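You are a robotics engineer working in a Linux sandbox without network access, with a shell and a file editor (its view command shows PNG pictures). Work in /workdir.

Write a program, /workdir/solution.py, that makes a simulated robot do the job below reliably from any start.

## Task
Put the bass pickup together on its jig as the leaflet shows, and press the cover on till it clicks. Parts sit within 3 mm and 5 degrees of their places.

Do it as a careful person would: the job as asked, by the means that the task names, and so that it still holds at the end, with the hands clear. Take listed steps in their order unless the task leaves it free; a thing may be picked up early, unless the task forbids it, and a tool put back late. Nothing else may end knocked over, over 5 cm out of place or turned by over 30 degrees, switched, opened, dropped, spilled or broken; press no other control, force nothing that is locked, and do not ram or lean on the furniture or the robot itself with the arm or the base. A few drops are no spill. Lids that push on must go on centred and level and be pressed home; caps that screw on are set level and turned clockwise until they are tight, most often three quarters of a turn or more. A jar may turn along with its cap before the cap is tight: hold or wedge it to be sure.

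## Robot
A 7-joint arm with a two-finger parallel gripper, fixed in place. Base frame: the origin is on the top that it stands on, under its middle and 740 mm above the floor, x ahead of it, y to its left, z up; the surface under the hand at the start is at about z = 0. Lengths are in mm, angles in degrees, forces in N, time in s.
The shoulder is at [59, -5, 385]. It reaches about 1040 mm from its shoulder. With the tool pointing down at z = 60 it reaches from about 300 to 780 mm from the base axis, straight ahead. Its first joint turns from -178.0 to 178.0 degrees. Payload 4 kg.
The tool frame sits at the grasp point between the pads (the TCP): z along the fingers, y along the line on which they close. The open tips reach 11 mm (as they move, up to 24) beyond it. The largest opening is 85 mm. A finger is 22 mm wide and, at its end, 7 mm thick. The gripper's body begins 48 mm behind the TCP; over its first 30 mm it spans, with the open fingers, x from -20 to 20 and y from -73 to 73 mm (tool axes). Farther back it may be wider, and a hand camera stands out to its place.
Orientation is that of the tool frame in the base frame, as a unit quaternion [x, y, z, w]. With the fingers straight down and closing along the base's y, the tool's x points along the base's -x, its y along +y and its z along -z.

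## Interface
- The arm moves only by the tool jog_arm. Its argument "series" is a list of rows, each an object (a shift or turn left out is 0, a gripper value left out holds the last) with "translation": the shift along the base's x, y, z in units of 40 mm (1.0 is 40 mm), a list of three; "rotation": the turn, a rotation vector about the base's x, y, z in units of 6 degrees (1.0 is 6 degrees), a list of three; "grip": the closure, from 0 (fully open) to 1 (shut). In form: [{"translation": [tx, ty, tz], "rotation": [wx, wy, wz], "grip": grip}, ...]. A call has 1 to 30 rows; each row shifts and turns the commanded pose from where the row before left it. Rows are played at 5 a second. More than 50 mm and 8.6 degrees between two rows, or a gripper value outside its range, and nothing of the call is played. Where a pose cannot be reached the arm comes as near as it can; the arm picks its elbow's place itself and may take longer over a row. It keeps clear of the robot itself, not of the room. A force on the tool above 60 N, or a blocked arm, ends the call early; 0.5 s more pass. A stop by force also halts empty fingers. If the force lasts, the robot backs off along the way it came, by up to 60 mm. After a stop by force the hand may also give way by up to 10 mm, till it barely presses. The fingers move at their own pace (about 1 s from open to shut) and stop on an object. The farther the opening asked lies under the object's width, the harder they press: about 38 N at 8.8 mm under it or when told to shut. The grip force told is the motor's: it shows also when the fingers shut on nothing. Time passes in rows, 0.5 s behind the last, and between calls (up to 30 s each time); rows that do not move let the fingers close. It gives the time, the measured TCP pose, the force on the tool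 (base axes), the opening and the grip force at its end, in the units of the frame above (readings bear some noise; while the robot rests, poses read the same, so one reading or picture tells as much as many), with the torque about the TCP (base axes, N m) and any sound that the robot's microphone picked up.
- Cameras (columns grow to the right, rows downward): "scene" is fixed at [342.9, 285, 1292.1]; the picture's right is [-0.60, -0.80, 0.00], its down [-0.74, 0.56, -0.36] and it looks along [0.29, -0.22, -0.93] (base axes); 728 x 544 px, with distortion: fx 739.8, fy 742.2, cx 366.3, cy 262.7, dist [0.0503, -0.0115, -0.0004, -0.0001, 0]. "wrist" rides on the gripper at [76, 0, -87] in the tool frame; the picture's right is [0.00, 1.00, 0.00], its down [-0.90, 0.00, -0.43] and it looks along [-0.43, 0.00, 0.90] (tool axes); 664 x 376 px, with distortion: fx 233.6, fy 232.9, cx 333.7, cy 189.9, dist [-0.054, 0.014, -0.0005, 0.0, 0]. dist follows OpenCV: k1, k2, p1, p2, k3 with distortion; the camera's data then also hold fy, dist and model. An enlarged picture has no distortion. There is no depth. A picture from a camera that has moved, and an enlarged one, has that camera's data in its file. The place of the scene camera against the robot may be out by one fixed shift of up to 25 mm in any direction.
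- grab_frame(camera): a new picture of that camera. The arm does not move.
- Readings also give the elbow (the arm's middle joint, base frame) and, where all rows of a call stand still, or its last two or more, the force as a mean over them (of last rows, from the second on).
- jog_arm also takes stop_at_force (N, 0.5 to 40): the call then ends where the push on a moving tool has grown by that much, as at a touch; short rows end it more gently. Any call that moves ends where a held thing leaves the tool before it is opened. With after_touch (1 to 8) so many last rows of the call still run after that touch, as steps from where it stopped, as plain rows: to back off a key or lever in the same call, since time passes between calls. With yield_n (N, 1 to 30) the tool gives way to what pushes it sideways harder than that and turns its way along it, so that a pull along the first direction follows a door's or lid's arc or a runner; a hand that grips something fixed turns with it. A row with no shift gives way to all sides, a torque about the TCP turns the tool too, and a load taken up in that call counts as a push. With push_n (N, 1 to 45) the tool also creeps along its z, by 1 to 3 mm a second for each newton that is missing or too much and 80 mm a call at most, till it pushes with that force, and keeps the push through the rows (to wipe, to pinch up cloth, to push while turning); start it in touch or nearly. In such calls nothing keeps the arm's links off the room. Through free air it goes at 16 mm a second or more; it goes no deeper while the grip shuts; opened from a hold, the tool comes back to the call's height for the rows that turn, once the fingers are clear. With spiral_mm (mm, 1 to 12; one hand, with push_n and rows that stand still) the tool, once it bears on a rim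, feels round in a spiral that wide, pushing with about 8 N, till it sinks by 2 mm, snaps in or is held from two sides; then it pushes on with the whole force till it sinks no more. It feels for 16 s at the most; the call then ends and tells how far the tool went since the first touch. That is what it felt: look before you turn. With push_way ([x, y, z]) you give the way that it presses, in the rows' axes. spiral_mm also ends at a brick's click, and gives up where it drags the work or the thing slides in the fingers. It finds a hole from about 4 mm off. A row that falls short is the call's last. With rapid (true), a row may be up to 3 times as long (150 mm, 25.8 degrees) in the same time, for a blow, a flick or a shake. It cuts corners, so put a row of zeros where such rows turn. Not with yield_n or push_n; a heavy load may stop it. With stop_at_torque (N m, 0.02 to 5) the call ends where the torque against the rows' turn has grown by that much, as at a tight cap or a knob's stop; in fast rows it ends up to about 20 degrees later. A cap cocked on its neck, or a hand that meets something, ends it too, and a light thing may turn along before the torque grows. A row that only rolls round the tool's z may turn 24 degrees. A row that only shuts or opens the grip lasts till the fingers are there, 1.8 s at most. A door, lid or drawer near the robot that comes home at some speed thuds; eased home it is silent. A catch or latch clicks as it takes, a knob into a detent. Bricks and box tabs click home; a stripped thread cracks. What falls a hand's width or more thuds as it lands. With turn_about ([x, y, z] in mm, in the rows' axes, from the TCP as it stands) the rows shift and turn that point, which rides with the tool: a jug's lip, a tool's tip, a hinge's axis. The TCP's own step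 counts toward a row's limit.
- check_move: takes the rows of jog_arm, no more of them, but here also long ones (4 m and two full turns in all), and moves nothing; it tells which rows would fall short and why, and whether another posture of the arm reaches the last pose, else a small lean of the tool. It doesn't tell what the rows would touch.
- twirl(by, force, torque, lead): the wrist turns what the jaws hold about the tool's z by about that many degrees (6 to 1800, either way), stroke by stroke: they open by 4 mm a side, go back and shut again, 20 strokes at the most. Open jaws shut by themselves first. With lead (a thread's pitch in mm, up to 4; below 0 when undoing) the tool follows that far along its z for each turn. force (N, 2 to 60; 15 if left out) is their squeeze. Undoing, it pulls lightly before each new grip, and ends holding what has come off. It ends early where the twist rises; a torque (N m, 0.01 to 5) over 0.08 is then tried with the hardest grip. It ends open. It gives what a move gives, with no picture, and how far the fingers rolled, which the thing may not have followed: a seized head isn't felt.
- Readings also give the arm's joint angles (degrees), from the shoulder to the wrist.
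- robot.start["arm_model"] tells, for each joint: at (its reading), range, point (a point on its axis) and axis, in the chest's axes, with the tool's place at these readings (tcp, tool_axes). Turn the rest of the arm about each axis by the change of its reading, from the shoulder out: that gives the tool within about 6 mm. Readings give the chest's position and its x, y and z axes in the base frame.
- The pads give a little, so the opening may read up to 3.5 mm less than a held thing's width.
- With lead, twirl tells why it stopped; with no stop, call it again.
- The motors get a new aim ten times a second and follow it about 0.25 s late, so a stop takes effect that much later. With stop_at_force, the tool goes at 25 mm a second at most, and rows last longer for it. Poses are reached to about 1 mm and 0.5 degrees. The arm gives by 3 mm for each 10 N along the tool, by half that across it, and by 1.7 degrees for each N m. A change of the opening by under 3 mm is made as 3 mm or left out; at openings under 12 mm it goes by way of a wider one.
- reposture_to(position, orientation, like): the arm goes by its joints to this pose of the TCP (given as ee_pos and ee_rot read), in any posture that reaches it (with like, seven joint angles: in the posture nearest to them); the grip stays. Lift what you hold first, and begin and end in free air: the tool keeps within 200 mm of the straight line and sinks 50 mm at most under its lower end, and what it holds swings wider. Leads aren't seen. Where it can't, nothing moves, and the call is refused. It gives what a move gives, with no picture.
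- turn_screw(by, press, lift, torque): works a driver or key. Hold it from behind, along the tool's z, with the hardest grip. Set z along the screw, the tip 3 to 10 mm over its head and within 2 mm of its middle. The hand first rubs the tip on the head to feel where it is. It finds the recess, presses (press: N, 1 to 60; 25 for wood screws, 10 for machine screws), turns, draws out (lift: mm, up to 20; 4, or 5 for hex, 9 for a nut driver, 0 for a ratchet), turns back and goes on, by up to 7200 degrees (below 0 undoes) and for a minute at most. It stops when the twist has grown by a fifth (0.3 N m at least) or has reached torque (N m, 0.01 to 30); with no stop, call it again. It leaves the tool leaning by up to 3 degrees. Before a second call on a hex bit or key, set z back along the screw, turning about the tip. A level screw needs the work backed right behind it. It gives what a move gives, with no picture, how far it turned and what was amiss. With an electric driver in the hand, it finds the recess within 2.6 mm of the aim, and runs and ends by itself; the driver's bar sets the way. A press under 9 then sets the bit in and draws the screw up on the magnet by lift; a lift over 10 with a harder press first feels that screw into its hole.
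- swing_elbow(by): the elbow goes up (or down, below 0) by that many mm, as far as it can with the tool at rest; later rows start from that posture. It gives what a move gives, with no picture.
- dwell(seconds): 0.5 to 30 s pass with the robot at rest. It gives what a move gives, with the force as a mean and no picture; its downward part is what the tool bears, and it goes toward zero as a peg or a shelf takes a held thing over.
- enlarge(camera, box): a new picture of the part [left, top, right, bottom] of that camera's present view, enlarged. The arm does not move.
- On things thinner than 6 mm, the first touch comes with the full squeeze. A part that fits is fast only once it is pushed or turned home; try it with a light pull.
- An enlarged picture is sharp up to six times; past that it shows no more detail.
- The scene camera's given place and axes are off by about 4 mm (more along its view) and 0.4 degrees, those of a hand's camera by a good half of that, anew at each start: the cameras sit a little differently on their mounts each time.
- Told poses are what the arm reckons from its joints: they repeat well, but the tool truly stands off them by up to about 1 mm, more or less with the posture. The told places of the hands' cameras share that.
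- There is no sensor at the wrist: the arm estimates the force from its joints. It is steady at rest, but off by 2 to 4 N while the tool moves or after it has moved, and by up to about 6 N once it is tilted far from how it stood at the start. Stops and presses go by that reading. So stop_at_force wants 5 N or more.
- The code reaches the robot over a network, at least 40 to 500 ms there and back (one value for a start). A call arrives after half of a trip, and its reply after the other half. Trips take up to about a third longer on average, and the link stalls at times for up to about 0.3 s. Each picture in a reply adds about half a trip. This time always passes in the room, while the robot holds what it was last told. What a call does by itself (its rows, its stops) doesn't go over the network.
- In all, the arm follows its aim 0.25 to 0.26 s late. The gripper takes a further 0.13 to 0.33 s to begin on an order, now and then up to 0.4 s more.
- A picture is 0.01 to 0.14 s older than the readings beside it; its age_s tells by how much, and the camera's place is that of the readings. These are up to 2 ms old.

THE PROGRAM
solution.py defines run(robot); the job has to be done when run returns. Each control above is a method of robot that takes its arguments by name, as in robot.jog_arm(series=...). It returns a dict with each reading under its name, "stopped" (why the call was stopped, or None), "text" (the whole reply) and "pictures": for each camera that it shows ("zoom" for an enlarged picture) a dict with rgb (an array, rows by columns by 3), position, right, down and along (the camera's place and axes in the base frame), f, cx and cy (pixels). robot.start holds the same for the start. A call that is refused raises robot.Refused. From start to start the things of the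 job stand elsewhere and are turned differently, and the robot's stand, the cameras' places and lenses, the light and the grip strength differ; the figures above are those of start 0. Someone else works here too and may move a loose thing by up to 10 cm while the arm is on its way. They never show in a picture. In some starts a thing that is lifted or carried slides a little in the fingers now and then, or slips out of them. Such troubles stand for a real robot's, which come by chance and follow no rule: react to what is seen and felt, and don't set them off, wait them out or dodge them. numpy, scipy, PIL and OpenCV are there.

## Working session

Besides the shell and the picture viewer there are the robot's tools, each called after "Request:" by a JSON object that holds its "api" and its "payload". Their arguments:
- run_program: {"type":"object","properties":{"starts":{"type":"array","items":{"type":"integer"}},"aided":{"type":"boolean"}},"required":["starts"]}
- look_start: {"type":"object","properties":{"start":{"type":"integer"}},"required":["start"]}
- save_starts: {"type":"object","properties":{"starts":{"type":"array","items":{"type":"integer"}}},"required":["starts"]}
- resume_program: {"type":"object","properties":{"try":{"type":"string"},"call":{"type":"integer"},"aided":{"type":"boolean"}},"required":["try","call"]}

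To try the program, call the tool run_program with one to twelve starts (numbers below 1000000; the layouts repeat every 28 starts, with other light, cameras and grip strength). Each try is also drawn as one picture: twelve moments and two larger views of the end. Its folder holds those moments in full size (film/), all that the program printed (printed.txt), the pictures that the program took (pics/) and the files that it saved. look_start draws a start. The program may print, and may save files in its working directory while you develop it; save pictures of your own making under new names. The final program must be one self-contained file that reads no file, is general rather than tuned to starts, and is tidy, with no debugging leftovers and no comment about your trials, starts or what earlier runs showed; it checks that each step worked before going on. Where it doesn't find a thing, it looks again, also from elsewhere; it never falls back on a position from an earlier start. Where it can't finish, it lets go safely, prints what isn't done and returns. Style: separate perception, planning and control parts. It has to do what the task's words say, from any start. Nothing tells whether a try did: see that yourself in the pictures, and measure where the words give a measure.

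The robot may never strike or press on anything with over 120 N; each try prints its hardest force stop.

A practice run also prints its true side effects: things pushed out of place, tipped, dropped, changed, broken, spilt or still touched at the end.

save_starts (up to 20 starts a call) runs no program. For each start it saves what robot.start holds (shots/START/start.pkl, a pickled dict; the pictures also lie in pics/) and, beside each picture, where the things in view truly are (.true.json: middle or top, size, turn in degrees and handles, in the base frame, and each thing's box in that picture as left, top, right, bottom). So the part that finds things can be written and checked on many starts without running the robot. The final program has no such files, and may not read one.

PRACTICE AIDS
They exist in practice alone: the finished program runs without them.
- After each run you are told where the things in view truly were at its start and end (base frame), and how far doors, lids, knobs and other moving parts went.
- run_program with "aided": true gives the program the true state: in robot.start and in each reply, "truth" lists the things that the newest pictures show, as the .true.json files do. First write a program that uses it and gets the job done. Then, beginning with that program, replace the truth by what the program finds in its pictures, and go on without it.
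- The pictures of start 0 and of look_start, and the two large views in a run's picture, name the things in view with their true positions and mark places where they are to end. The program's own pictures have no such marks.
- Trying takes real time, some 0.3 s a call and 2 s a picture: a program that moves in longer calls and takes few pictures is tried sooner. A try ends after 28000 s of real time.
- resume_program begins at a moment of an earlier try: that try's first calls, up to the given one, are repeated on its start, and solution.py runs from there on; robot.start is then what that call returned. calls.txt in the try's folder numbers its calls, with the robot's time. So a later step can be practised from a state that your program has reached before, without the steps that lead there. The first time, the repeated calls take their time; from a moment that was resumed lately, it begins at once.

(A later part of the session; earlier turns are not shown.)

```bash
cd /workdir; ls; ls dev dev/src runs; wc -l dev/src/*.py; cat dev/build.py; cat dev/src/00_head.py dev/src/10_geometry.py dev/src/20_models.py
```

```text
dev
pics
runs
shots
solution.py
start0
v
dev:
__pycache__
build.py
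col.py
fing.py
geo.pkl
geo.py
lib0.py
mont.py
rect.py
sol.py
src
t_det.py

dev/src:
00_head.py
10_geometry.py
20_models.py
30_vision.py
35_detect.py

runs:
002_start5
003_start5
004_start5
005_start0
005_start1
005_start11
005_start13
005_start3
005_start4
005_start6
005_start7
005_start8
005_start9
   12 dev/src/00_head.py
   91 dev/src/10_geometry.py
  258 dev/src/20_models.py
  252 dev/src/30_vision.py
  210 dev/src/35_detect.py
  823 total
import glob
src=''.join(open(f).read() for f in sorted(glob.glob('/workdir/dev/src/*.py')))
open('/workdir/dev/sol.py','w').write(src)
"""Puts a bass pickup together on its jig: plate, two bars, coil, four pole pieces, cover.

The file has these parts: geometry, models of the parts and the hand, perception (finds and
measures things in pictures), planning (grasps and paths), control (moves the arm) and the job.
"""

import itertools
from dataclasses import dataclass

import cv2
import numpy as np
from scipy.spatial.transform import Rotation


# ======================================================================================
# Geometry: poses are 4 x 4 matrices, lengths are mm, angles are degrees
# ======================================================================================

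EX, EY, EZ = np.eye(3)


def turn(vector):
    """Rotation matrix of a rotation vector."""
    return cv2.Rodrigues(np.radians(np.asarray(vector, float)))[0]


def turn_vector(matrix):
    return Rotation.from_matrix(matrix).as_rotvec(degrees=True)


def pose(position=(0, 0, 0), rotation=None):
    result = np.eye(4)
    result[:3, 3] = position
    if rotation is not None:
        result[:3, :3] = rotation
    return result


def flat_pose(x, y, z=0.0, yaw=0.0):
    return pose((x, y, z), turn((0, 0, yaw)))


def spin(vector):
    return pose(rotation=turn(vector))


def shifted(frame, offset):
    """The pose moved along the base axes."""
    return pose(offset) @ frame


def inverse(frame):
    return pose(-frame[:3, :3].T @ frame[:3, 3], frame[:3, :3].T)


def apply(frame, points):
    return np.asarray(points, float) @ frame[:3, :3].T + frame[:3, 3]


def unit(vectors):
    return vectors / np.maximum(np.linalg.norm(vectors, axis=-1, keepdims=True), 1e-9)


def dot(a, b):
    return np.einsum("...i,...i->...", a, b)


def wrap(angle, period=360.0):
    return (angle + period / 2) % period - period / 2


def heading(vector):
    return float(np.degrees(np.arctan2(vector[1], vector[0])))


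def yaw_of(frame):
    return heading(frame[:3, 0])


def tilt_of(frame):
    return float(np.degrees(np.arccos(np.clip(frame[2, 2], -1, 1))))


def distance(a, b):
    return float(np.linalg.norm(a[:3, 3] - b[:3, 3]))


def angle_between(a, b):
    return float(np.linalg.norm(turn_vector(a[:3, :3] @ b[:3, :3].T)))


def levelled(frame, z=None):
    x, y, height = frame[:3, 3]
    return flat_pose(x, y, height if z is None else z, yaw_of(frame))


def box(x, y, z):
    """A box from its three spans; a single number stands for a span around zero."""
    return np.array([(-s, s) if np.isscalar(s) else sorted(s) for s in (x, y, z)], float).T


def corners(block):
    return np.array(list(itertools.product(*block.T)))


# ======================================================================================
# Models: a part's origin is the middle of its underside and its x runs along its length
# ======================================================================================

JIG_TOP = 20.0
PIN_TOP = 8.0
PLATE_THICKNESS = 2.0
KEEPER_TOP, KEEPER_WIDTH = 6.0, 12.6
POST_TOP = 17.0
POCKET_OFFSET = 11.9
BAR_WIDTH, BAR_HEIGHT = 10.0, 8.0
COIL_WIDTH, COIL_HEIGHT = 32.0, 13.6
POLE_RADIUS, POLE_LENGTH = 4.0, 26.0
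POLE_PLACES = (-28.5, -9.5, 9.5, 28.5)
COVER_WIDTH, COVER_HEIGHT = 43.0, 24.5
REST_TOP, RAIL_TOP = 8.0, 14.0
LEAFLET_SLOPE = 63.0


class Shape:
    """The edges of a thing, to look for in pictures, and the boxes that it fills.

    An edge point has a tangent, the normals of the two faces that meet there and the radius
    by which it is rounded. It shows where it is the outline, and a crease shows from all sides.
    """

    def __init__(self, name, size):
        self.name, self.size = name, np.array(size, float)
        self.blocks = []
        self.point, self.tangent, self.face_a, self.face_b = np.zeros((4, 0, 3))
        self.radius, self.crease, self.owner = np.zeros((3, 0))

    def add_block(self, x, y, z):
        self.blocks.append(box(x, y, z))

    def add_edge(self, points, tangent, face_a, face_b, radius=0.0, crease=False):
        """Adds points of an edge of the block that was added last."""
        values = dict(point=points - radius * (face_a + face_b), tangent=tangent, face_a=face_a,
                      face_b=face_b, radius=radius, crease=crease, owner=len(self.blocks) - 1)
        for name, value in values.items():
            old = getattr(self, name)
            new = np.broadcast_to(value, (len(points),) + old.shape[1:])
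            setattr(self, name, np.concatenate([old, new]))

    def add_rim(self, outline, z, face=1, radius=0.0, crease=False):
        points, normals = outline
        self.add_edge(points + z * EZ, np.cross(EZ, normals), face * EZ, normals, radius, crease)

    def add_slab(self, length, width, height, corner=0.0, radius=0.0, spacing=3.0):
        self.add_block(length / 2, width / 2, (0, height))
        outline = rectangle(length / 2, width / 2, corner, spacing)
        self.add_rim(outline, height, 1, radius)
        self.add_rim(outline, 0.0, -1, radius)

    def contour(self, eye):
        """The edge points as they are seen from a place, and which of them show."""
        sight = eye - self.point
        sees_a, sees_b = dot(self.face_a, sight) > 0, dot(self.face_b, sight) > 0
        outward = unit(np.cross(self.tangent, sight))
        outward *= np.sign(dot(outward, self.face_a + self.face_b))[:, None]
        points = self.point + self.radius[:, None] * outward
        shows = (sees_a != sees_b) | (sees_a & sees_b & (self.crease > 0))
        for index, block in enumerate(self.blocks):
            shows &= (self.owner == index) | ~crosses(block, points, eye)
        return points, shows


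def crosses(block, points, eye):
    """Whether the lines from the points to the eye pass through the block."""
    way = eye - points
    span = (block[:, None] - points) / np.where(np.abs(way) < 1e-9, 1e-9, way)
    enter, leave = span.min(0).max(1), span.max(0).min(1)
    return np.maximum(enter, 0.002) < np.minimum(leave, 1.0)


def rectangle(half_x, half_y, corner, spacing):
    """Points and outward normals round a rectangle with rounded corners."""
    points, normals = [], []
    for side in range(4):
        out, along = (half_x, half_y) if side % 2 == 0 else (half_y, half_x)
        reach = along - max(corner, 1.2)
        steps = np.linspace(-reach, reach, max(6, int(2 * reach / spacing)))
        arc = np.radians(np.linspace(0, 90, int(corner / 2) + 2)[1:-1])
        fan = np.c_[np.cos(arc), np.sin(arc), 0 * arc]
        quarter = turn((0, 0, 90 * side)).T
        points += [(out * EX + np.outer(steps, EY)) @ quarter,
                   (fan * corner + (out - corner, along - corner, 0)) @ quarter]
        normals += [np.tile(EX, (len(steps), 1)) @ quarter, fan @ quarter]
    return np.vstack(points), np.vstack(normals)


def circle(x, radius, count, hole=True):
    arc = np.arange(count) * 2 * np.pi / count
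    fan = np.c_[np.cos(arc), np.sin(arc), 0 * arc]
    return fan * radius + x * EX, -fan if hole else fan


def part_of(outline, keep):
    points, normals = outline
    chosen = keep(points)
    return points[chosen], normals[chosen]


def jig_shape():
    shape = Shape("jig", (170, 80, JIG_TOP))
    shape.add_slab(170.3, 80.4, JIG_TOP, corner=1.9, radius=2.1, spacing=4.0)
    shape.add_block(107, 12.1, (0, 3.4))
    tabs = part_of(rectangle(107, 12.1, 0, 3.0), lambda p: np.abs(p[:, 0]) > 88)
    shape.add_rim(tabs, 3.4, crease=True)
    for end in (-1, 1):
        shape.add_block((end * 90, end * 101), 5.5, (0, 8))
        shape.add_block((end * 54, end * 58), 2, (JIG_TOP, JIG_TOP + PIN_TOP))
    return shape


def plate_shape():
    shape = Shape("base plate", (126, 38, KEEPER_TOP))
    shape.add_block(63, 19, (0, PLATE_THICKNESS))
    ends = part_of(rectangle(63.1, 19, 5.3, 2.5), lambda p: np.abs(p[:, 0]) > 38)
    shape.add_rim(ends, PLATE_THICKNESS, crease=True)
    for end in (-1, 1):
        shape.add_rim(circle(end * 56, 2.2, 12), PLATE_THICKNESS, crease=True)
    shape.add_block(36, KEEPER_WIDTH / 2, (PLATE_THICKNESS, KEEPER_TOP))
    shape.add_rim(rectangle(36.05, KEEPER_WIDTH / 2, 0, 3.0), KEEPER_TOP, crease=True)
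    for side in (-1, 1):
        shape.add_block(36, (side * 17.5, side * 19), (PLATE_THICKNESS, 5))
        rail = np.outer(np.linspace(-33, 33, 16), EX) + (0, side * 19, 5)
        shape.add_edge(rail, EX, EZ, side * EY, crease=True)
        shape.add_block((side * 39, side * 42), 1.5, (PLATE_THICKNESS, POST_TOP))
    return shape


def bar_shape():
    shape = Shape("ferrite bar", (56, BAR_WIDTH, BAR_HEIGHT))
    shape.add_slab(56, BAR_WIDTH - 0.1, BAR_HEIGHT, radius=0.4, spacing=2.0)
    for end, side in itertools.product((-1, 1), repeat=2):
        upright = np.outer(np.linspace(1.5, 6.5, 4), EZ) + (end * 28, side * 4.95, 0)
        shape.add_edge(upright, EZ, end * EX, side * EY, 0.4)
    return shape


def coil_shape():
    shape = Shape("coil", (91, COIL_WIDTH, COIL_HEIGHT))
    shape.add_slab(91.3, COIL_WIDTH - 0.1, COIL_HEIGHT, corner=8.9)
    for x in POLE_PLACES:
        shape.add_rim(circle(x, 4.12, 14), COIL_HEIGHT - 0.4, crease=True)
    for end in (-1, 1):
        shape.add_rim(circle(end * 40.6, 1.75, 8), COIL_HEIGHT - 0.4, crease=True)
    return shape


def pole_shape():
    shape = Shape("pole piece", (8, 8, POLE_LENGTH))
    shape.add_block(POLE_RADIUS, POLE_RADIUS, (0, POLE_LENGTH))
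    shape.add_rim(circle(0, 3.2, 24, hole=False), POLE_LENGTH, crease=True)
    shape.add_rim(circle(0, POLE_RADIUS, 24, hole=False), 0.9, -1)
    for quarter in range(4):
        face_a, face_b, _ = turn((0, 0, 90 * quarter + 37)).T
        line = np.outer(np.linspace(3, 23, 12), EZ) + POLE_RADIUS * (face_a + face_b)
        shape.add_edge(line, EZ, face_a, face_b, POLE_RADIUS)
    return shape


def cover_shape():
    shape = Shape("cover", (97, COVER_WIDTH, COVER_HEIGHT))
    shape.add_slab(97.1, COVER_WIDTH + 0.2, COVER_HEIGHT, corner=4.3, radius=1.3)
    for x in POLE_PLACES:
        shape.add_rim(circle(x, 4.5, 14), COVER_HEIGHT)
        shape.add_rim(circle(x, 4.5, 14), COVER_HEIGHT - 2.1, -1)
    return shape


def rest_shape():
    shape = Shape("parts rest", (140, 150, REST_TOP))
    shape.add_slab(140.3, 150.5, REST_TOP - 0.3, radius=0.8, spacing=6.0)
    for side in (-1, 1):
        shape.add_block((side * 12, side * 18), (-65, -5), (REST_TOP, RAIL_TOP))
        shape.add_block((side * 24, side * 32), (22, 58), (REST_TOP, 16))
    return shape


def drilled_block_shape():
    shape = Shape("drilled block", (120, 40, 14))
    shape.add_slab(121, 40.5, 13.3, radius=0.8, spacing=4.0)
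    for x in (-42, -14, 14, 42):
        shape.add_rim(circle(x, 4.3, 10), 13.3, crease=True)
    return shape


def leaflet_shape():
    """The printed sheet: x along its lower edge, y up the sheet, z out of it."""
    shape = Shape("leaflet", (420, 297, 0))
    shape.add_block(210, (0, 297), (-170, 0))
    points, normals = rectangle(210, 148.5, 0, 8.0)
    sides = part_of((points + 148.5 * EY, normals), lambda p: p[:, 1] < 150)
    shape.add_rim(sides, 0.0, crease=True)
    return shape


JIG, PLATE, BAR, COIL = jig_shape(), plate_shape(), bar_shape(), coil_shape()
POLE, COVER, REST = pole_shape(), cover_shape(), rest_shape()
BLOCK, LEAFLET = drilled_block_shape(), leaflet_shape()


@dataclass(eq=False)
class Thing:
    shape: Shape
    pose: np.ndarray
    match: float = 0.0

    @property
    def middle(self):
        return apply(self.pose, self.shape.size[2] / 2 * EZ)

    @property
    def solids(self):
        return [(self.pose, block) for block in self.shape.blocks]

    def bounds(self, margin=0.0):
        length, width, height = self.shape.size
        return apply(self.pose, corners(box(length / 2 + margin, width / 2 + margin, (0, height))))


def solids_of(things):
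    return [solid for thing in things for solid in thing.solids]


FULL_OPENING = 85.2
PAD_HALF_WIDTH, PAD_THICKNESS, PAD_LENGTH = 11.0, 6.6, 37.5


def tip_reach(gap):
    """How far the fingertips stand beyond the TCP; the fingers swing on a link."""
    return float(np.sqrt(57.5 ** 2 - (gap / 2 - 5.5) ** 2) - 33.0)


def pad_blocks(gap):
    tip = tip_reach(gap)
    return [box(PAD_HALF_WIDTH, (side * gap / 2, side * (gap / 2 + PAD_THICKNESS)),
                (tip - PAD_LENGTH, tip)) for side in (-1, 1)]


def finger_blocks(gap):
    """The pads, their backs, the links and the palm, in the tool frame."""
    tip, inner = tip_reach(gap), gap / 2
    blocks = pad_blocks(gap) + [box(20, 73, (-85, tip - 62))]
    for side in (-1, 1):
        blocks.append(box(9, (side * (inner + 6), side * (inner + 13)), (tip - 40, tip - 9)))
        blocks.append(box(19, (side * inner, side * (inner + 40)), (tip - 62, tip - 37)))
    return blocks


def hand_blocks(gap):
    """The fingers, the gripper's body, the camera and the wrist, in the tool frame."""
    return finger_blocks(gap) + [box(42, 66, (-150, -75)), box((30, 104), 28, (-130, -64)),
                                 box(50, 50, (-360, -150)), box(92, 50, (-235, -145))]
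```

```bash
cd /workdir; cat dev/src/30_vision.py dev/src/35_detect.py; cat dev/t_det.py
```

```text
# ======================================================================================
# Perception: pictures
# ======================================================================================

# Colours against the green mat: log(red / green), log(blue / green), their spreads, and the
# range of log(green).
COLOURS = {
    "mat": (0.00, 0.00, 0.06, 0.06, (-1.0, 0.45)),
    "walnut": (0.52, -0.13, 0.08, 0.10, (-0.7, 0.15)),
    "beech": (0.43, -0.19, 0.07, 0.08, (0.1, 0.75)),
    "brass": (0.48, -0.72, 0.14, 0.24, (-0.6, 1.1)),
    "black": (0.24, 0.15, 0.09, 0.10, (-1.6, -0.05)),
    "cream": (0.30, -0.03, 0.06, 0.06, (0.35, 1.1)),
    "paper": (0.25, 0.08, 0.07, 0.08, (0.45, 1.5)),
}


class View:
    """A picture without distortion, with the camera's place and what blocks its sight."""

    def __init__(self, picture, correction=np.eye(4), hiders=()):
        self.focal = float(picture["f"])
        self.centre = np.array([picture["cx"], picture["cy"]], float)
        axes = np.array([picture["right"], picture["down"], picture["along"]], float).T
        self.told = pose(picture["position"], Rotation.from_matrix(axes).as_matrix())
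        self.pose = self.told @ correction
        self.hiders = list(hiders)
        self.rgb = self._undistorted(picture).astype(np.float32)
        self.size = np.array(self.rgb.shape[1::-1])
        self.smooth = cv2.GaussianBlur(self.rgb, (0, 0), 0.6 if "dist" in picture else 1.0)

    def _undistorted(self, picture):
        rgb = np.ascontiguousarray(picture["rgb"])
        if picture.get("dist") is None:
            return rgb
        (cx, cy), f = self.centre, self.focal
        lens = np.array([[f, 0, cx], [0, picture.get("fy", f), cy], [0, 0, 1]])
        ideal = np.array([[f, 0, cx], [0, f, cy], [0, 0, 1]])
        maps = cv2.initUndistortRectifyMap(lens, np.array(picture["dist"], float), None, ideal,
                                           rgb.shape[1::-1], cv2.CV_32FC1)
        return cv2.remap(rgb, *maps, cv2.INTER_CUBIC, borderMode=cv2.BORDER_REPLICATE)

    @property
    def eye(self):
        return self.pose[:3, 3]

    def local(self, points):
        return apply(inverse(self.pose), points)

    def pixels(self, local):
        return local[..., :2] / np.maximum(local[..., 2:], 1.0) * self.focal + self.centre

    def contains(self, pixels, border=3):
        return np.all((pixels > border) & (pixels < self.size - 1 - border), axis=-1)

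    def shows(self, points, hiders=()):
        """Which of the points lie in the picture with nothing in front of them."""
        local = self.local(points)
        free = self.contains(self.pixels(local)) & (local[:, 2] > 20)
        for frame, block in self.hiders + list(hiders):
            back = inverse(frame)
            free &= ~crosses(block, apply(back, points), apply(back, self.eye))
        return free

    def free_mask(self):
        mask = np.ones(self.rgb.shape[:2], np.uint8)
        for frame, block in self.hiders:
            outline = self.pixels(self.local(apply(frame, corners(block))))
            cv2.fillConvexPoly(mask, cv2.convexHull(np.clip(outline, -4e3, 4e3).astype(np.int32)), 0)
        return cv2.erode(mask, np.ones((5, 5), np.uint8), borderValue=0).astype(np.float32)

    def relative_colours(self):
        """The picture divided by the mat's colour, which takes out exposure and colour cast."""
        rgb = self.rgb + 4.0
        soft = cv2.blur(rgb, (5, 5))[::3, ::3].reshape(-1, 3)
        redness = soft[:, 0] / soft[:, 1]
        lit = soft[:, 1] > 30
        greenest = np.percentile(redness[lit], 3) if lit.any() else 1.0
        mat = lit & (redness < greenest + 0.08) & (soft[:, 2] < soft[:, 1])
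        return rgb / (np.median(soft[mat], axis=0) if mat.any() else np.median(soft, axis=0))


def sample(image, pixels):
    flat = pixels.reshape(len(pixels), -1, 2).astype(np.float32)
    values = cv2.remap(image, flat, None, cv2.INTER_LINEAR, borderMode=cv2.BORDER_REPLICATE)
    return values.reshape(pixels.shape[:-1] + image.shape[2:])


def likeness(colours, name):
    """From 0 to 1: how much colours that are relative to the mat look like a material."""
    red, blue, red_spread, blue_spread, (dark, light) = COLOURS[name]
    r, g, b = np.moveaxis(np.log(np.maximum(colours, 1e-3)), -1, 0)
    off = ((r - g - red) / red_spread) ** 2 + ((b - g - blue) / blue_spread) ** 2
    off += ((g - np.clip(g, dark, light)) / 0.08) ** 2
    return (1 / (1 + (off / 2.5) ** 3)).astype(np.float32)


# ======================================================================================
# Perception: fitting models to the edges in pictures
# ======================================================================================

@dataclass
class Edges:
    """Model points and, for each, the plane through the eye in which its edge was found."""

    view: View
    points: np.ndarray
    normals: np.ndarray
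    found: np.ndarray
    grain: float

    def misfit(self, motion=np.eye(4)):
        return dot(self.normals, apply(motion, self.points) - self.view.eye)


def find_edges(view, things, reach, hiders=()):
    """Looks across each visible model edge, up to `reach` mm, for the nearest clear step."""
    points, tangents = [], []
    for thing in things:
        outline, shows = thing.shape.contour(apply(inverse(thing.pose), view.eye))
        outline = apply(thing.pose, outline)
        others = solids_of(other for other in things if other is not thing)
        shows &= view.shows(outline, list(hiders) + others)
        points.append(outline[shows])
        tangents.append(thing.shape.tangent[shows] @ thing.pose[:3, :3].T)
    points, tangents = np.vstack(points), np.vstack(tangents)
    if len(points) < 6:
        return None
    local = view.local(points)
    grain = float(np.median(local[:, 2])) / view.focal
    pixels = view.pixels(local)
    along = unit(view.pixels(view.local(points + 0.1 * tangents)) - pixels)
    across = along[:, ::-1] * (1, -1)
    span = int(np.clip(reach / grain, 2, 60))
    offsets = np.arange(-span - 2, span + 3)
    stagger = np.array([-1, 0, 1]) * np.clip(0.4 / grain, 0.7, 3.0)
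    grid = (pixels[:, None, None] + along[:, None, None] * stagger[:, None, None]
            + across[:, None, None] * offsets[:, None])
    profile = sample(view.smooth, grid).mean(1)
    step = np.linalg.norm(profile[:, 2:] - profile[:, :-2], axis=2)
    step /= profile.mean((1, 2))[:, None] + 25.0
    before, here, after = step[:, :-2], step[:, 1:-1], step[:, 2:]
    peaks = here * (here >= before) * (here >= after)
    best = np.arange(len(points)), (peaks * np.exp(-(offsets[2:-2] / span) ** 2)).argmax(1)
    bend = np.minimum(before[best] - 2 * here[best] + after[best], -1e-6)
    shift = offsets[2:-2][best[1]] + np.clip(0.5 * (before[best] - after[best]) / bend, -0.5, 0.5)
    seen = pixels + across * shift[:, None]
    rays = np.c_[(seen - view.centre) / view.focal, np.ones(len(seen))]
    normals = unit(np.cross(rays, np.c_[along, 0 * shift])) @ view.pose[:3, :3].T
    return Edges(view, points, normals, (peaks[best] > 0.045) & view.contains(seen), grain)


def edge_weights(edges, misfit, reach):
    scale = max(0.25 * reach, 0.6 * edges.grain)
    return edges.found / (1 + (misfit / scale) ** 2) ** 2 / (0.2 + edges.grain) ** 2


def match_of(all_edges):
    """The share of the visible model edges that lie on edges in the pictures."""
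    hits = sum(np.sum(e.found & (np.abs(e.misfit()) < 0.22 + 0.55 * e.grain)) / e.grain ** 2
               for e in all_edges)
    count = sum(len(e.points) / e.grain ** 2 for e in all_edges)
    return float(hits / count) if count else 0.0


def narrowing(reach):
    """Search widths from the given one down to a fine one."""
    return np.geomspace(max(reach, 0.9), 0.7, 3 + int(reach > 1.6) + 2 * int(reach > 3.5))


def fit_motion(things, views, spread, reach, axes=np.eye(3), hiders=()):
    """The one rigid motion that lays the things on their edges, and how well they then match.

    `spread` tells how far the shifts along `axes` and the turns about them may be trusted to go.
    """
    pivot = things[0].middle
    stiffness = np.diag(np.asarray(spread, float) ** -2)
    change, motion = np.zeros(6), np.eye(4)

    def moved_edges(width):
        moved = [Thing(thing.shape, motion @ thing.pose) for thing in things]
        return [e for e in (find_edges(view, moved, width, hiders) for view in views) if e]

    for width in narrowing(reach):
        all_edges = moved_edges(width)
        centre = apply(motion, pivot)
        rows = [(e, e.misfit(), np.c_[e.normals @ axes,
                                      np.radians(np.cross(e.points - centre, e.normals) @ axes)])
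                for e in all_edges]
        step = np.zeros(6)
        for softness in (3.0, 2.0, 1.0, 1.0):
            matrix, vector = stiffness.copy(), stiffness @ change
            for edges, misfit, slope in rows:
                weights = edge_weights(edges, misfit + slope @ step, width * softness)
                matrix += slope.T @ (slope * weights[:, None])
                vector += slope.T @ (weights * misfit)
            step = -np.linalg.solve(matrix, vector)
        change += step
        motion = pose(pivot + axes @ change[:3], turn(axes @ change[3:])) @ pose(-pivot)
    return motion, match_of(moved_edges(0.7))


def fit(thing, views, spread, reach, axes=np.eye(3), hiders=()):
    motion, match = fit_motion([thing], views, spread, reach, axes, hiders)
    return Thing(thing.shape, motion @ thing.pose, match)


def best_fit(guesses, views, spread, reach, enough, axes=np.eye(3), hiders=()):
    """Fits one guess after the other until one matches well enough; gives the best."""
    best = None
    for guess in guesses:
        result = fit(guess, views, spread, reach, axes, hiders)
        if best is None or result.match > best.match + 0.02:
            best = result
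        if best.match >= enough:
            break
    return best


def calibrate(jig, views):
    """How the camera sits off its told place, from views of the jig from several sides."""
    stiffness = np.diag(np.array([2.5] * 3 + [0.35] * 3 + [10, 10, 0.5, 0.03, 0.03, 5]) ** -2.0)
    change = np.zeros(12)
    correction, moved = np.eye(4), jig
    for width in (5.0, 4.0, 3.0, 2.0, 1.3, 0.9, 0.7):
        rows = []
        for view in views:
            view.pose = view.told @ correction
            edges = find_edges(view, [moved], width)
            if edges:
                normals = edges.normals @ view.pose[:3, :3]
                lever = np.cross(edges.points - moved.pose[:3, 3], edges.normals)
                swing = np.cross(normals, view.local(edges.points))
                slope = np.c_[-normals, np.radians(swing), edges.normals, np.radians(lever)]
                rows.append((edges, edges.misfit(), slope))
        step = np.zeros(12)
        for softness in (3.0, 2.0, 1.0, 1.0):
            matrix, vector = stiffness.copy(), stiffness @ change
            for edges, misfit, slope in rows:
                weights = edge_weights(edges, misfit + slope @ step, width * softness)
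                matrix += slope.T @ (slope * weights[:, None])
                vector += slope.T @ (weights * misfit)
            step = -np.linalg.solve(matrix, vector)
        change += step
        correction = pose(change[:3], turn(change[3:6]))
        moved = Thing(JIG, shifted(jig.pose, change[6:9]) @ spin(change[9:]))
    for view in views:
        view.pose = view.told @ correction
    moved.match = match_of([e for e in (find_edges(view, [moved], 0.7) for view in views) if e])
    return correction, moved


# ======================================================================================
# Perception: finding things on the table
# ======================================================================================

LYING_FLAT = (8, 8, 0.7, 0.1, 0.1, 8)
LYING_ANYHOW = (8, 8, 8, 8, 8, 8)
MATERIALS = {JIG: "walnut", REST: "beech", BLOCK: "beech", PLATE: "brass", BAR: "black",
             COIL: "black", COVER: "cream"}
GOOD_MATCH = 0.55


class TopView:
    """Pictures joined into one view from straight above, sharp at a chosen height."""

    def __init__(self, views, centre, half_size, cell=2.0):
        self.centre, self.cell = np.asarray(centre, float)[:2], cell
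        self.count = 2 * int(half_size / cell) + 1
        self.layers = [(view, np.dstack([view.relative_colours(), view.free_mask()]))
                       for view in views]

    def place(self, cells):
        return (np.asarray(cells) - self.count // 2) * self.cell + self.centre

    def colours_at(self, points):
        """The colours at a grid of points, from the steepest views; zero where none sees."""
        total = np.zeros(points.shape[:-1] + (4,), np.float32)
        for view, layer in self.layers:
            local = view.local(points)
            values = sample(layer, np.clip(view.pixels(local), -2, view.size + 1))
            steepness = (view.eye[2] - points[..., 2]) / np.linalg.norm(local, axis=-1)
            weight = values[..., 3] * (local[..., 2] > 20) * steepness ** 12
            weight *= (view.focal / view.eye[2]) ** 2
            values[..., 3] = 1.0
            total += values * weight[..., None]
        return total[..., :3] / np.maximum(total[..., 3:], 1e-12)

    def colours(self, height):
        flat = self.place(np.dstack(np.meshgrid(*[np.arange(self.count)] * 2)))
        return self.colours_at(np.dstack([flat, np.full(flat.shape[:2], height)]))

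    def share(self, points, *materials):
        colours = self.colours_at(np.asarray(points, float)[None])[0]
        seen = colours.any(axis=1)
        found = sum(likeness(colours[seen], name) for name in materials)
        return float(np.minimum(found, 1).mean()) if seen.any() else 0.0

    def search(self, terms, yaws, count, apart):
        """The best places (score, x, y, yaw) of a pattern of weighted rectangles.

        A term is a map, a weight for its sum over a rectangle, and that rectangle's x and y span.
        """
        size = int(self.count * 1.42) | 1
        best, best_yaw = np.full((2, self.count, self.count), -9.0, np.float32)
        for yaw in yaws:
            warp = cv2.getRotationMatrix2D((self.count // 2,) * 2, yaw, 1.0)
            warp[:, 2] += (size - self.count) // 2
            turned, score = {}, np.zeros((size, size), np.float32)
            for layer, weight, x_span, y_span in terms:
                if id(layer) not in turned:
                    turned[id(layer)] = cv2.warpAffine(layer, warp, (size, size))
                low, high = np.array([x_span, y_span]).T / self.cell
                kernel = tuple(int(k) | 1 for k in high - low)
                means = cv2.blur(turned[id(layer)], kernel, borderType=cv2.BORDER_CONSTANT)
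                score += weight * np.roll(means, -np.round((low + high) / 2).astype(int), (1, 0))
            score = cv2.warpAffine(score, warp, best.shape, flags=cv2.WARP_INVERSE_MAP | 1)
            best_yaw[score > best] = yaw
            best = np.maximum(best, score)
        places = []
        for _ in range(count):
            _, score, _, cell = cv2.minMaxLoc(best)
            places.append((score, *self.place(cell), float(best_yaw[cell[::-1]])))
            cv2.circle(best, cell, int(apart / self.cell), -9.0, -1)
        return places


def rough_places(top, shape, base_height, count):
    """Places where a patch of the shape's colour and size lies on the table."""
    length, width, height = shape.size
    layer = likeness(top.colours(base_height + height), MATERIALS[shape])
    areas = [(length + 2 * grow) * (width + 2 * grow) for grow in (3, 9)]
    terms = [(layer, weight, (-length / 2 - grow, length / 2 + grow),
              (-width / 2 - grow, width / 2 + grow))
             for weight, grow in ((1.0, -1), (areas[0] / (areas[1] - areas[0]), 3),
                                  (-areas[1] / (areas[1] - areas[0]), 9))]
    around = rectangle(length / 2 + 16, width / 2 + 16, 0, 6.0)[0]
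    ground = ("mat", "beech", "walnut", "brass") if shape in (BAR, PLATE) else ("mat",)
    things = [Thing(shape, flat_pose(x, y, base_height, yaw), score)
              for score, x, y, yaw in top.search(terms, range(0, 180, 5), count, width * 0.9)]
    return [thing for thing in things
            if thing.match > 0.25 and top.share(apply(thing.pose, around), *ground) > 0.25]


def views_of(thing, views, limit=3):
    """The views that show most of the thing, the nearest first."""
    points = thing.bounds()
    useful = [view for view in views if view.shows(points).mean() > 0.4]
    return sorted(useful, key=lambda view: np.linalg.norm(view.eye - thing.middle))[:limit]


def along_sight(thing, view, rise):
    """The thing's pose, higher by `rise` but at the same place in the view."""
    sight = view.eye - thing.middle
    return shifted(thing.pose, sight * rise / sight[2])


def settle(thing, views, reach=6.0):
    """Fits a roughly placed thing: lying flat if that matches, else leaning on something."""
    views = views_of(thing, views)
    if not views:
        return Thing(thing.shape, thing.pose)
    best = fit(thing, views, LYING_FLAT, reach)
    if thing.shape in (PLATE, BAR, COIL, COVER) and best.match < 0.9:
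        guesses = [Thing(thing.shape, along_sight(thing, views[0], rise) @ spin((0, pitch, 0)))
                   for rise, pitch in ((3, 0), (9, -8), (9, 8), (16, -12), (16, 12), (14, 0))]
        leaning = best_fit(guesses, views, LYING_ANYHOW, reach, 0.92)
        if leaning.match > best.match + 0.06 and leaning.bounds()[:, 2].min() > -4:
            best = leaning
    return best


def overlaps(thing, others):
    """Whether the thing's middle lies in the room that another one takes up."""
    for other in others:
        local = apply(inverse(other.pose), thing.middle)
        if np.all(np.abs(local[:2]) < other.shape.size[:2] / 2 + 1) and (
                local[2] < other.shape.size[2] + (1 if thing.shape is not other.shape else 15)):
            return True
    return False


def find_things(top, views, shape, wanted, known=()):
    """Up to `wanted` things of a shape that are not among the known ones, the best first."""
    rough = [thing for base in ((RAIL_TOP, 0.0) if shape is BAR else (0.0,))
             for thing in rough_places(top, shape, base, wanted + 2)]
    fitted = [settle(thing, views) for thing in rough if not overlaps(thing, known)]
    chosen = []
    for thing in sorted(fitted, key=lambda thing: -thing.match):
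        if thing.match > GOOD_MATCH and not overlaps(thing, chosen + list(known)):
            chosen.append(thing)
    if shape is REST:
        chosen = [with_rails_placed(top, thing) for thing in chosen]
    return chosen[:wanted]


def with_rails_placed(top, rest):
    """The rest is nearly symmetric; the bars lie on the half that holds the long rails."""
    xs, ys = np.meshgrid(np.arange(-30, 31, 4), np.arange(-62, -8, 3))
    points = np.c_[xs.ravel(), ys.ravel(), np.full(xs.size, RAIL_TOP)]
    turns = [rest.pose, rest.pose @ spin((0, 0, 180))]
    return Thing(REST, min(turns, key=lambda frame: top.share(apply(frame, points), "beech")),
                 rest.match)


def find_leaflet(top, views):
    """The leaflet, by its white lower edge on the mat and then by its outline."""
    colours = top.colours(0.0)
    paper, mat = likeness(colours, "paper"), likeness(colours, "mat")
    terms = [(paper, 1.0, (-205, 205), (1, 15)), (mat, 1.0, (-205, 205), (-15, -3)),
             (mat, 0.35, (-245, -220), (0, 30)), (mat, 0.35, (220, 245), (0, 30))]
    guesses = [Thing(LEAFLET, flat_pose(x, y, 1.0, yaw) @ spin((LEAFLET_SLOPE, 0, 0)))
               for score, x, y, yaw in top.search(terms, range(0, 360, 3), 4, 60) if score > 1.2]
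    fitted = [fit(guess, views, (15, 15, 1, 0.3, 0.3, 4), 12.0) for guess in guesses]
    return [thing for thing in sorted(fitted, key=lambda t: -t.match)[:1] if thing.match > 0.5]


def find_poles(views, centre, half_size, known):
    """Standing pole pieces, by their small bright tops; the clearest first."""
    top = TopView(views, centre, half_size, cell=1.0)
    colours = top.colours(POLE_LENGTH)
    blue = np.ascontiguousarray(colours[..., 2])
    disc = cv2.getStructuringElement(cv2.MORPH_ELLIPSE, (15, 15))
    spots = cv2.GaussianBlur(cv2.morphologyEx(blue, cv2.MORPH_TOPHAT, disc), (0, 0), 2.0)
    poles, hiders = [], solids_of(known)
    for _ in range(40):
        _, contrast, _, cell = cv2.minMaxLoc(spots)
        if contrast < 0.22:
            break
        cv2.circle(spots, cell, 9, 0.0, -1)
        pole = Thing(POLE, flat_pose(*top.place(cell)), contrast)
        head = apply(pole.pose, POLE_LENGTH * EZ)
        around = circle(0, 11, 24)[0] + head
        if overlaps(pole, known) or top.share(around, "mat", "walnut", "beech", "black") < 0.55:
            continue
        if top.share(around, "mat") < 0.15:
            continue
        witnesses = [(view, layer) for view, layer in top.layers
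                     if view.shows(head[None], hiders)[0]]
        witnesses.sort(key=lambda pair: np.linalg.norm(pair[0].eye - head))
        brightness = [head_brightness(view, layer, head) for view, layer in witnesses[:2]]
        if brightness and min(brightness) > 1.2 and not steel_behind(witnesses[0][0], head, known):
            poles.append(pole)
    return poles


def head_brightness(view, layer, head):
    """How bright the spot is that a pole's top would make, allowing for a small shift."""
    grid = np.dstack(np.meshgrid(*[np.linspace(-3, 3, 5)] * 2, 0.0)) + head
    return float(np.sort(sample(layer, view.pixels(view.local(grid)))[..., 2], axis=None)[-4])


def steel_behind(view, head, known):
    """Whether a bright spot may be a shiny place on a known thing that lies in line with it."""
    beyond = head + (head - view.eye) * 0.2
    shiny = [(thing.pose, block + np.array([[-3.0], [3.0]])) for thing in known
             for block in thing.shape.blocks[1 if thing.shape is JIG else 0:]
             if thing.shape in (JIG, PLATE, COVER, LEAFLET)]
    return any(crosses(block, apply(inverse(frame), beyond[None]),
                       apply(inverse(frame), view.eye))[0] for frame, block in shiny)
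import sys,time,glob,pickle; sys.path.insert(0,'/workdir/dev')
import build; from sol import *
N={'pickup base plate':PLATE,'ferrite bar':BAR,'pole piece':POLE,'wound coil':COIL,'pickup cover':COVER,'drilled block':BLOCK,'parts rest':REST,'leaflet':LEAFLET}
for f in sorted(glob.glob('/workdir/runs/005*/log.pkl')):
    if len(sys.argv)>1 and f.split('start')[1].split('/')[0] not in sys.argv[1:]: continue
    L=pickle.load(open(f,'rb')); th={(t['name'],tuple(t['centre'])):t for l in L for t in l[6]}
    t0=time.time()
    V=[View(l[3],hiders=[(pose(l[1],Rotation.from_quat(l[2]).as_matrix()),b) for b in finger_blocks(85.2)]) for l in L[:4]]
    c=(V[1].eye+V[2].eye)/2; c[:2]-=50*unit(c[:2]-[60,0]); top=TopView(V,c,480)
    K=find_leaflet(top,V)
    for s,n in((JIG,1),(REST,1),(BLOCK,1),(PLATE,1),(COIL,1),(COVER,1),(BAR,2)): K+=find_things(top,V,s,n,K)
    K+=find_poles(V,c,450,K)
    o=''
    for k in K:
        c=[t for t in th.values() if N.get(t['name']) is k.shape]
        if c and k.shape is not LEAFLET:
            t=min(c,key=lambda t:np.linalg.norm(k.middle[:2]-t['centre'][:2]))
            o+=' %s m%.2f d%.0f'%(k.shape.name[-5:],k.match,np.linalg.norm(k.middle[:2]-t['centre'][:2]))+('' if k.shape is POLE else ' y%.0f'%wrap(yaw_of(k.pose)-t['yaw'],360 if k.shape is REST else 180))+(' t%.0f/%d z%.0f'%(tilt_of(k.pose),t['tilt'],k.pose[2,3]) if t['tilt'] or tilt_of(k.pose)>1 else '')+';'
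        elif c: o+=' leaf m%.2f %s y%.0f;'%(k.match,apply(inverse(levelled(k.pose)),c[0]['centre'])[:2].round(),wrap(yaw_of(k.pose)-c[0]['yaw']))
        else: o+=' %s m%.2f;'%(k.shape.name,k.match)
    print(f[18:25],len(K),round(time.time()-t0,1),o)
```

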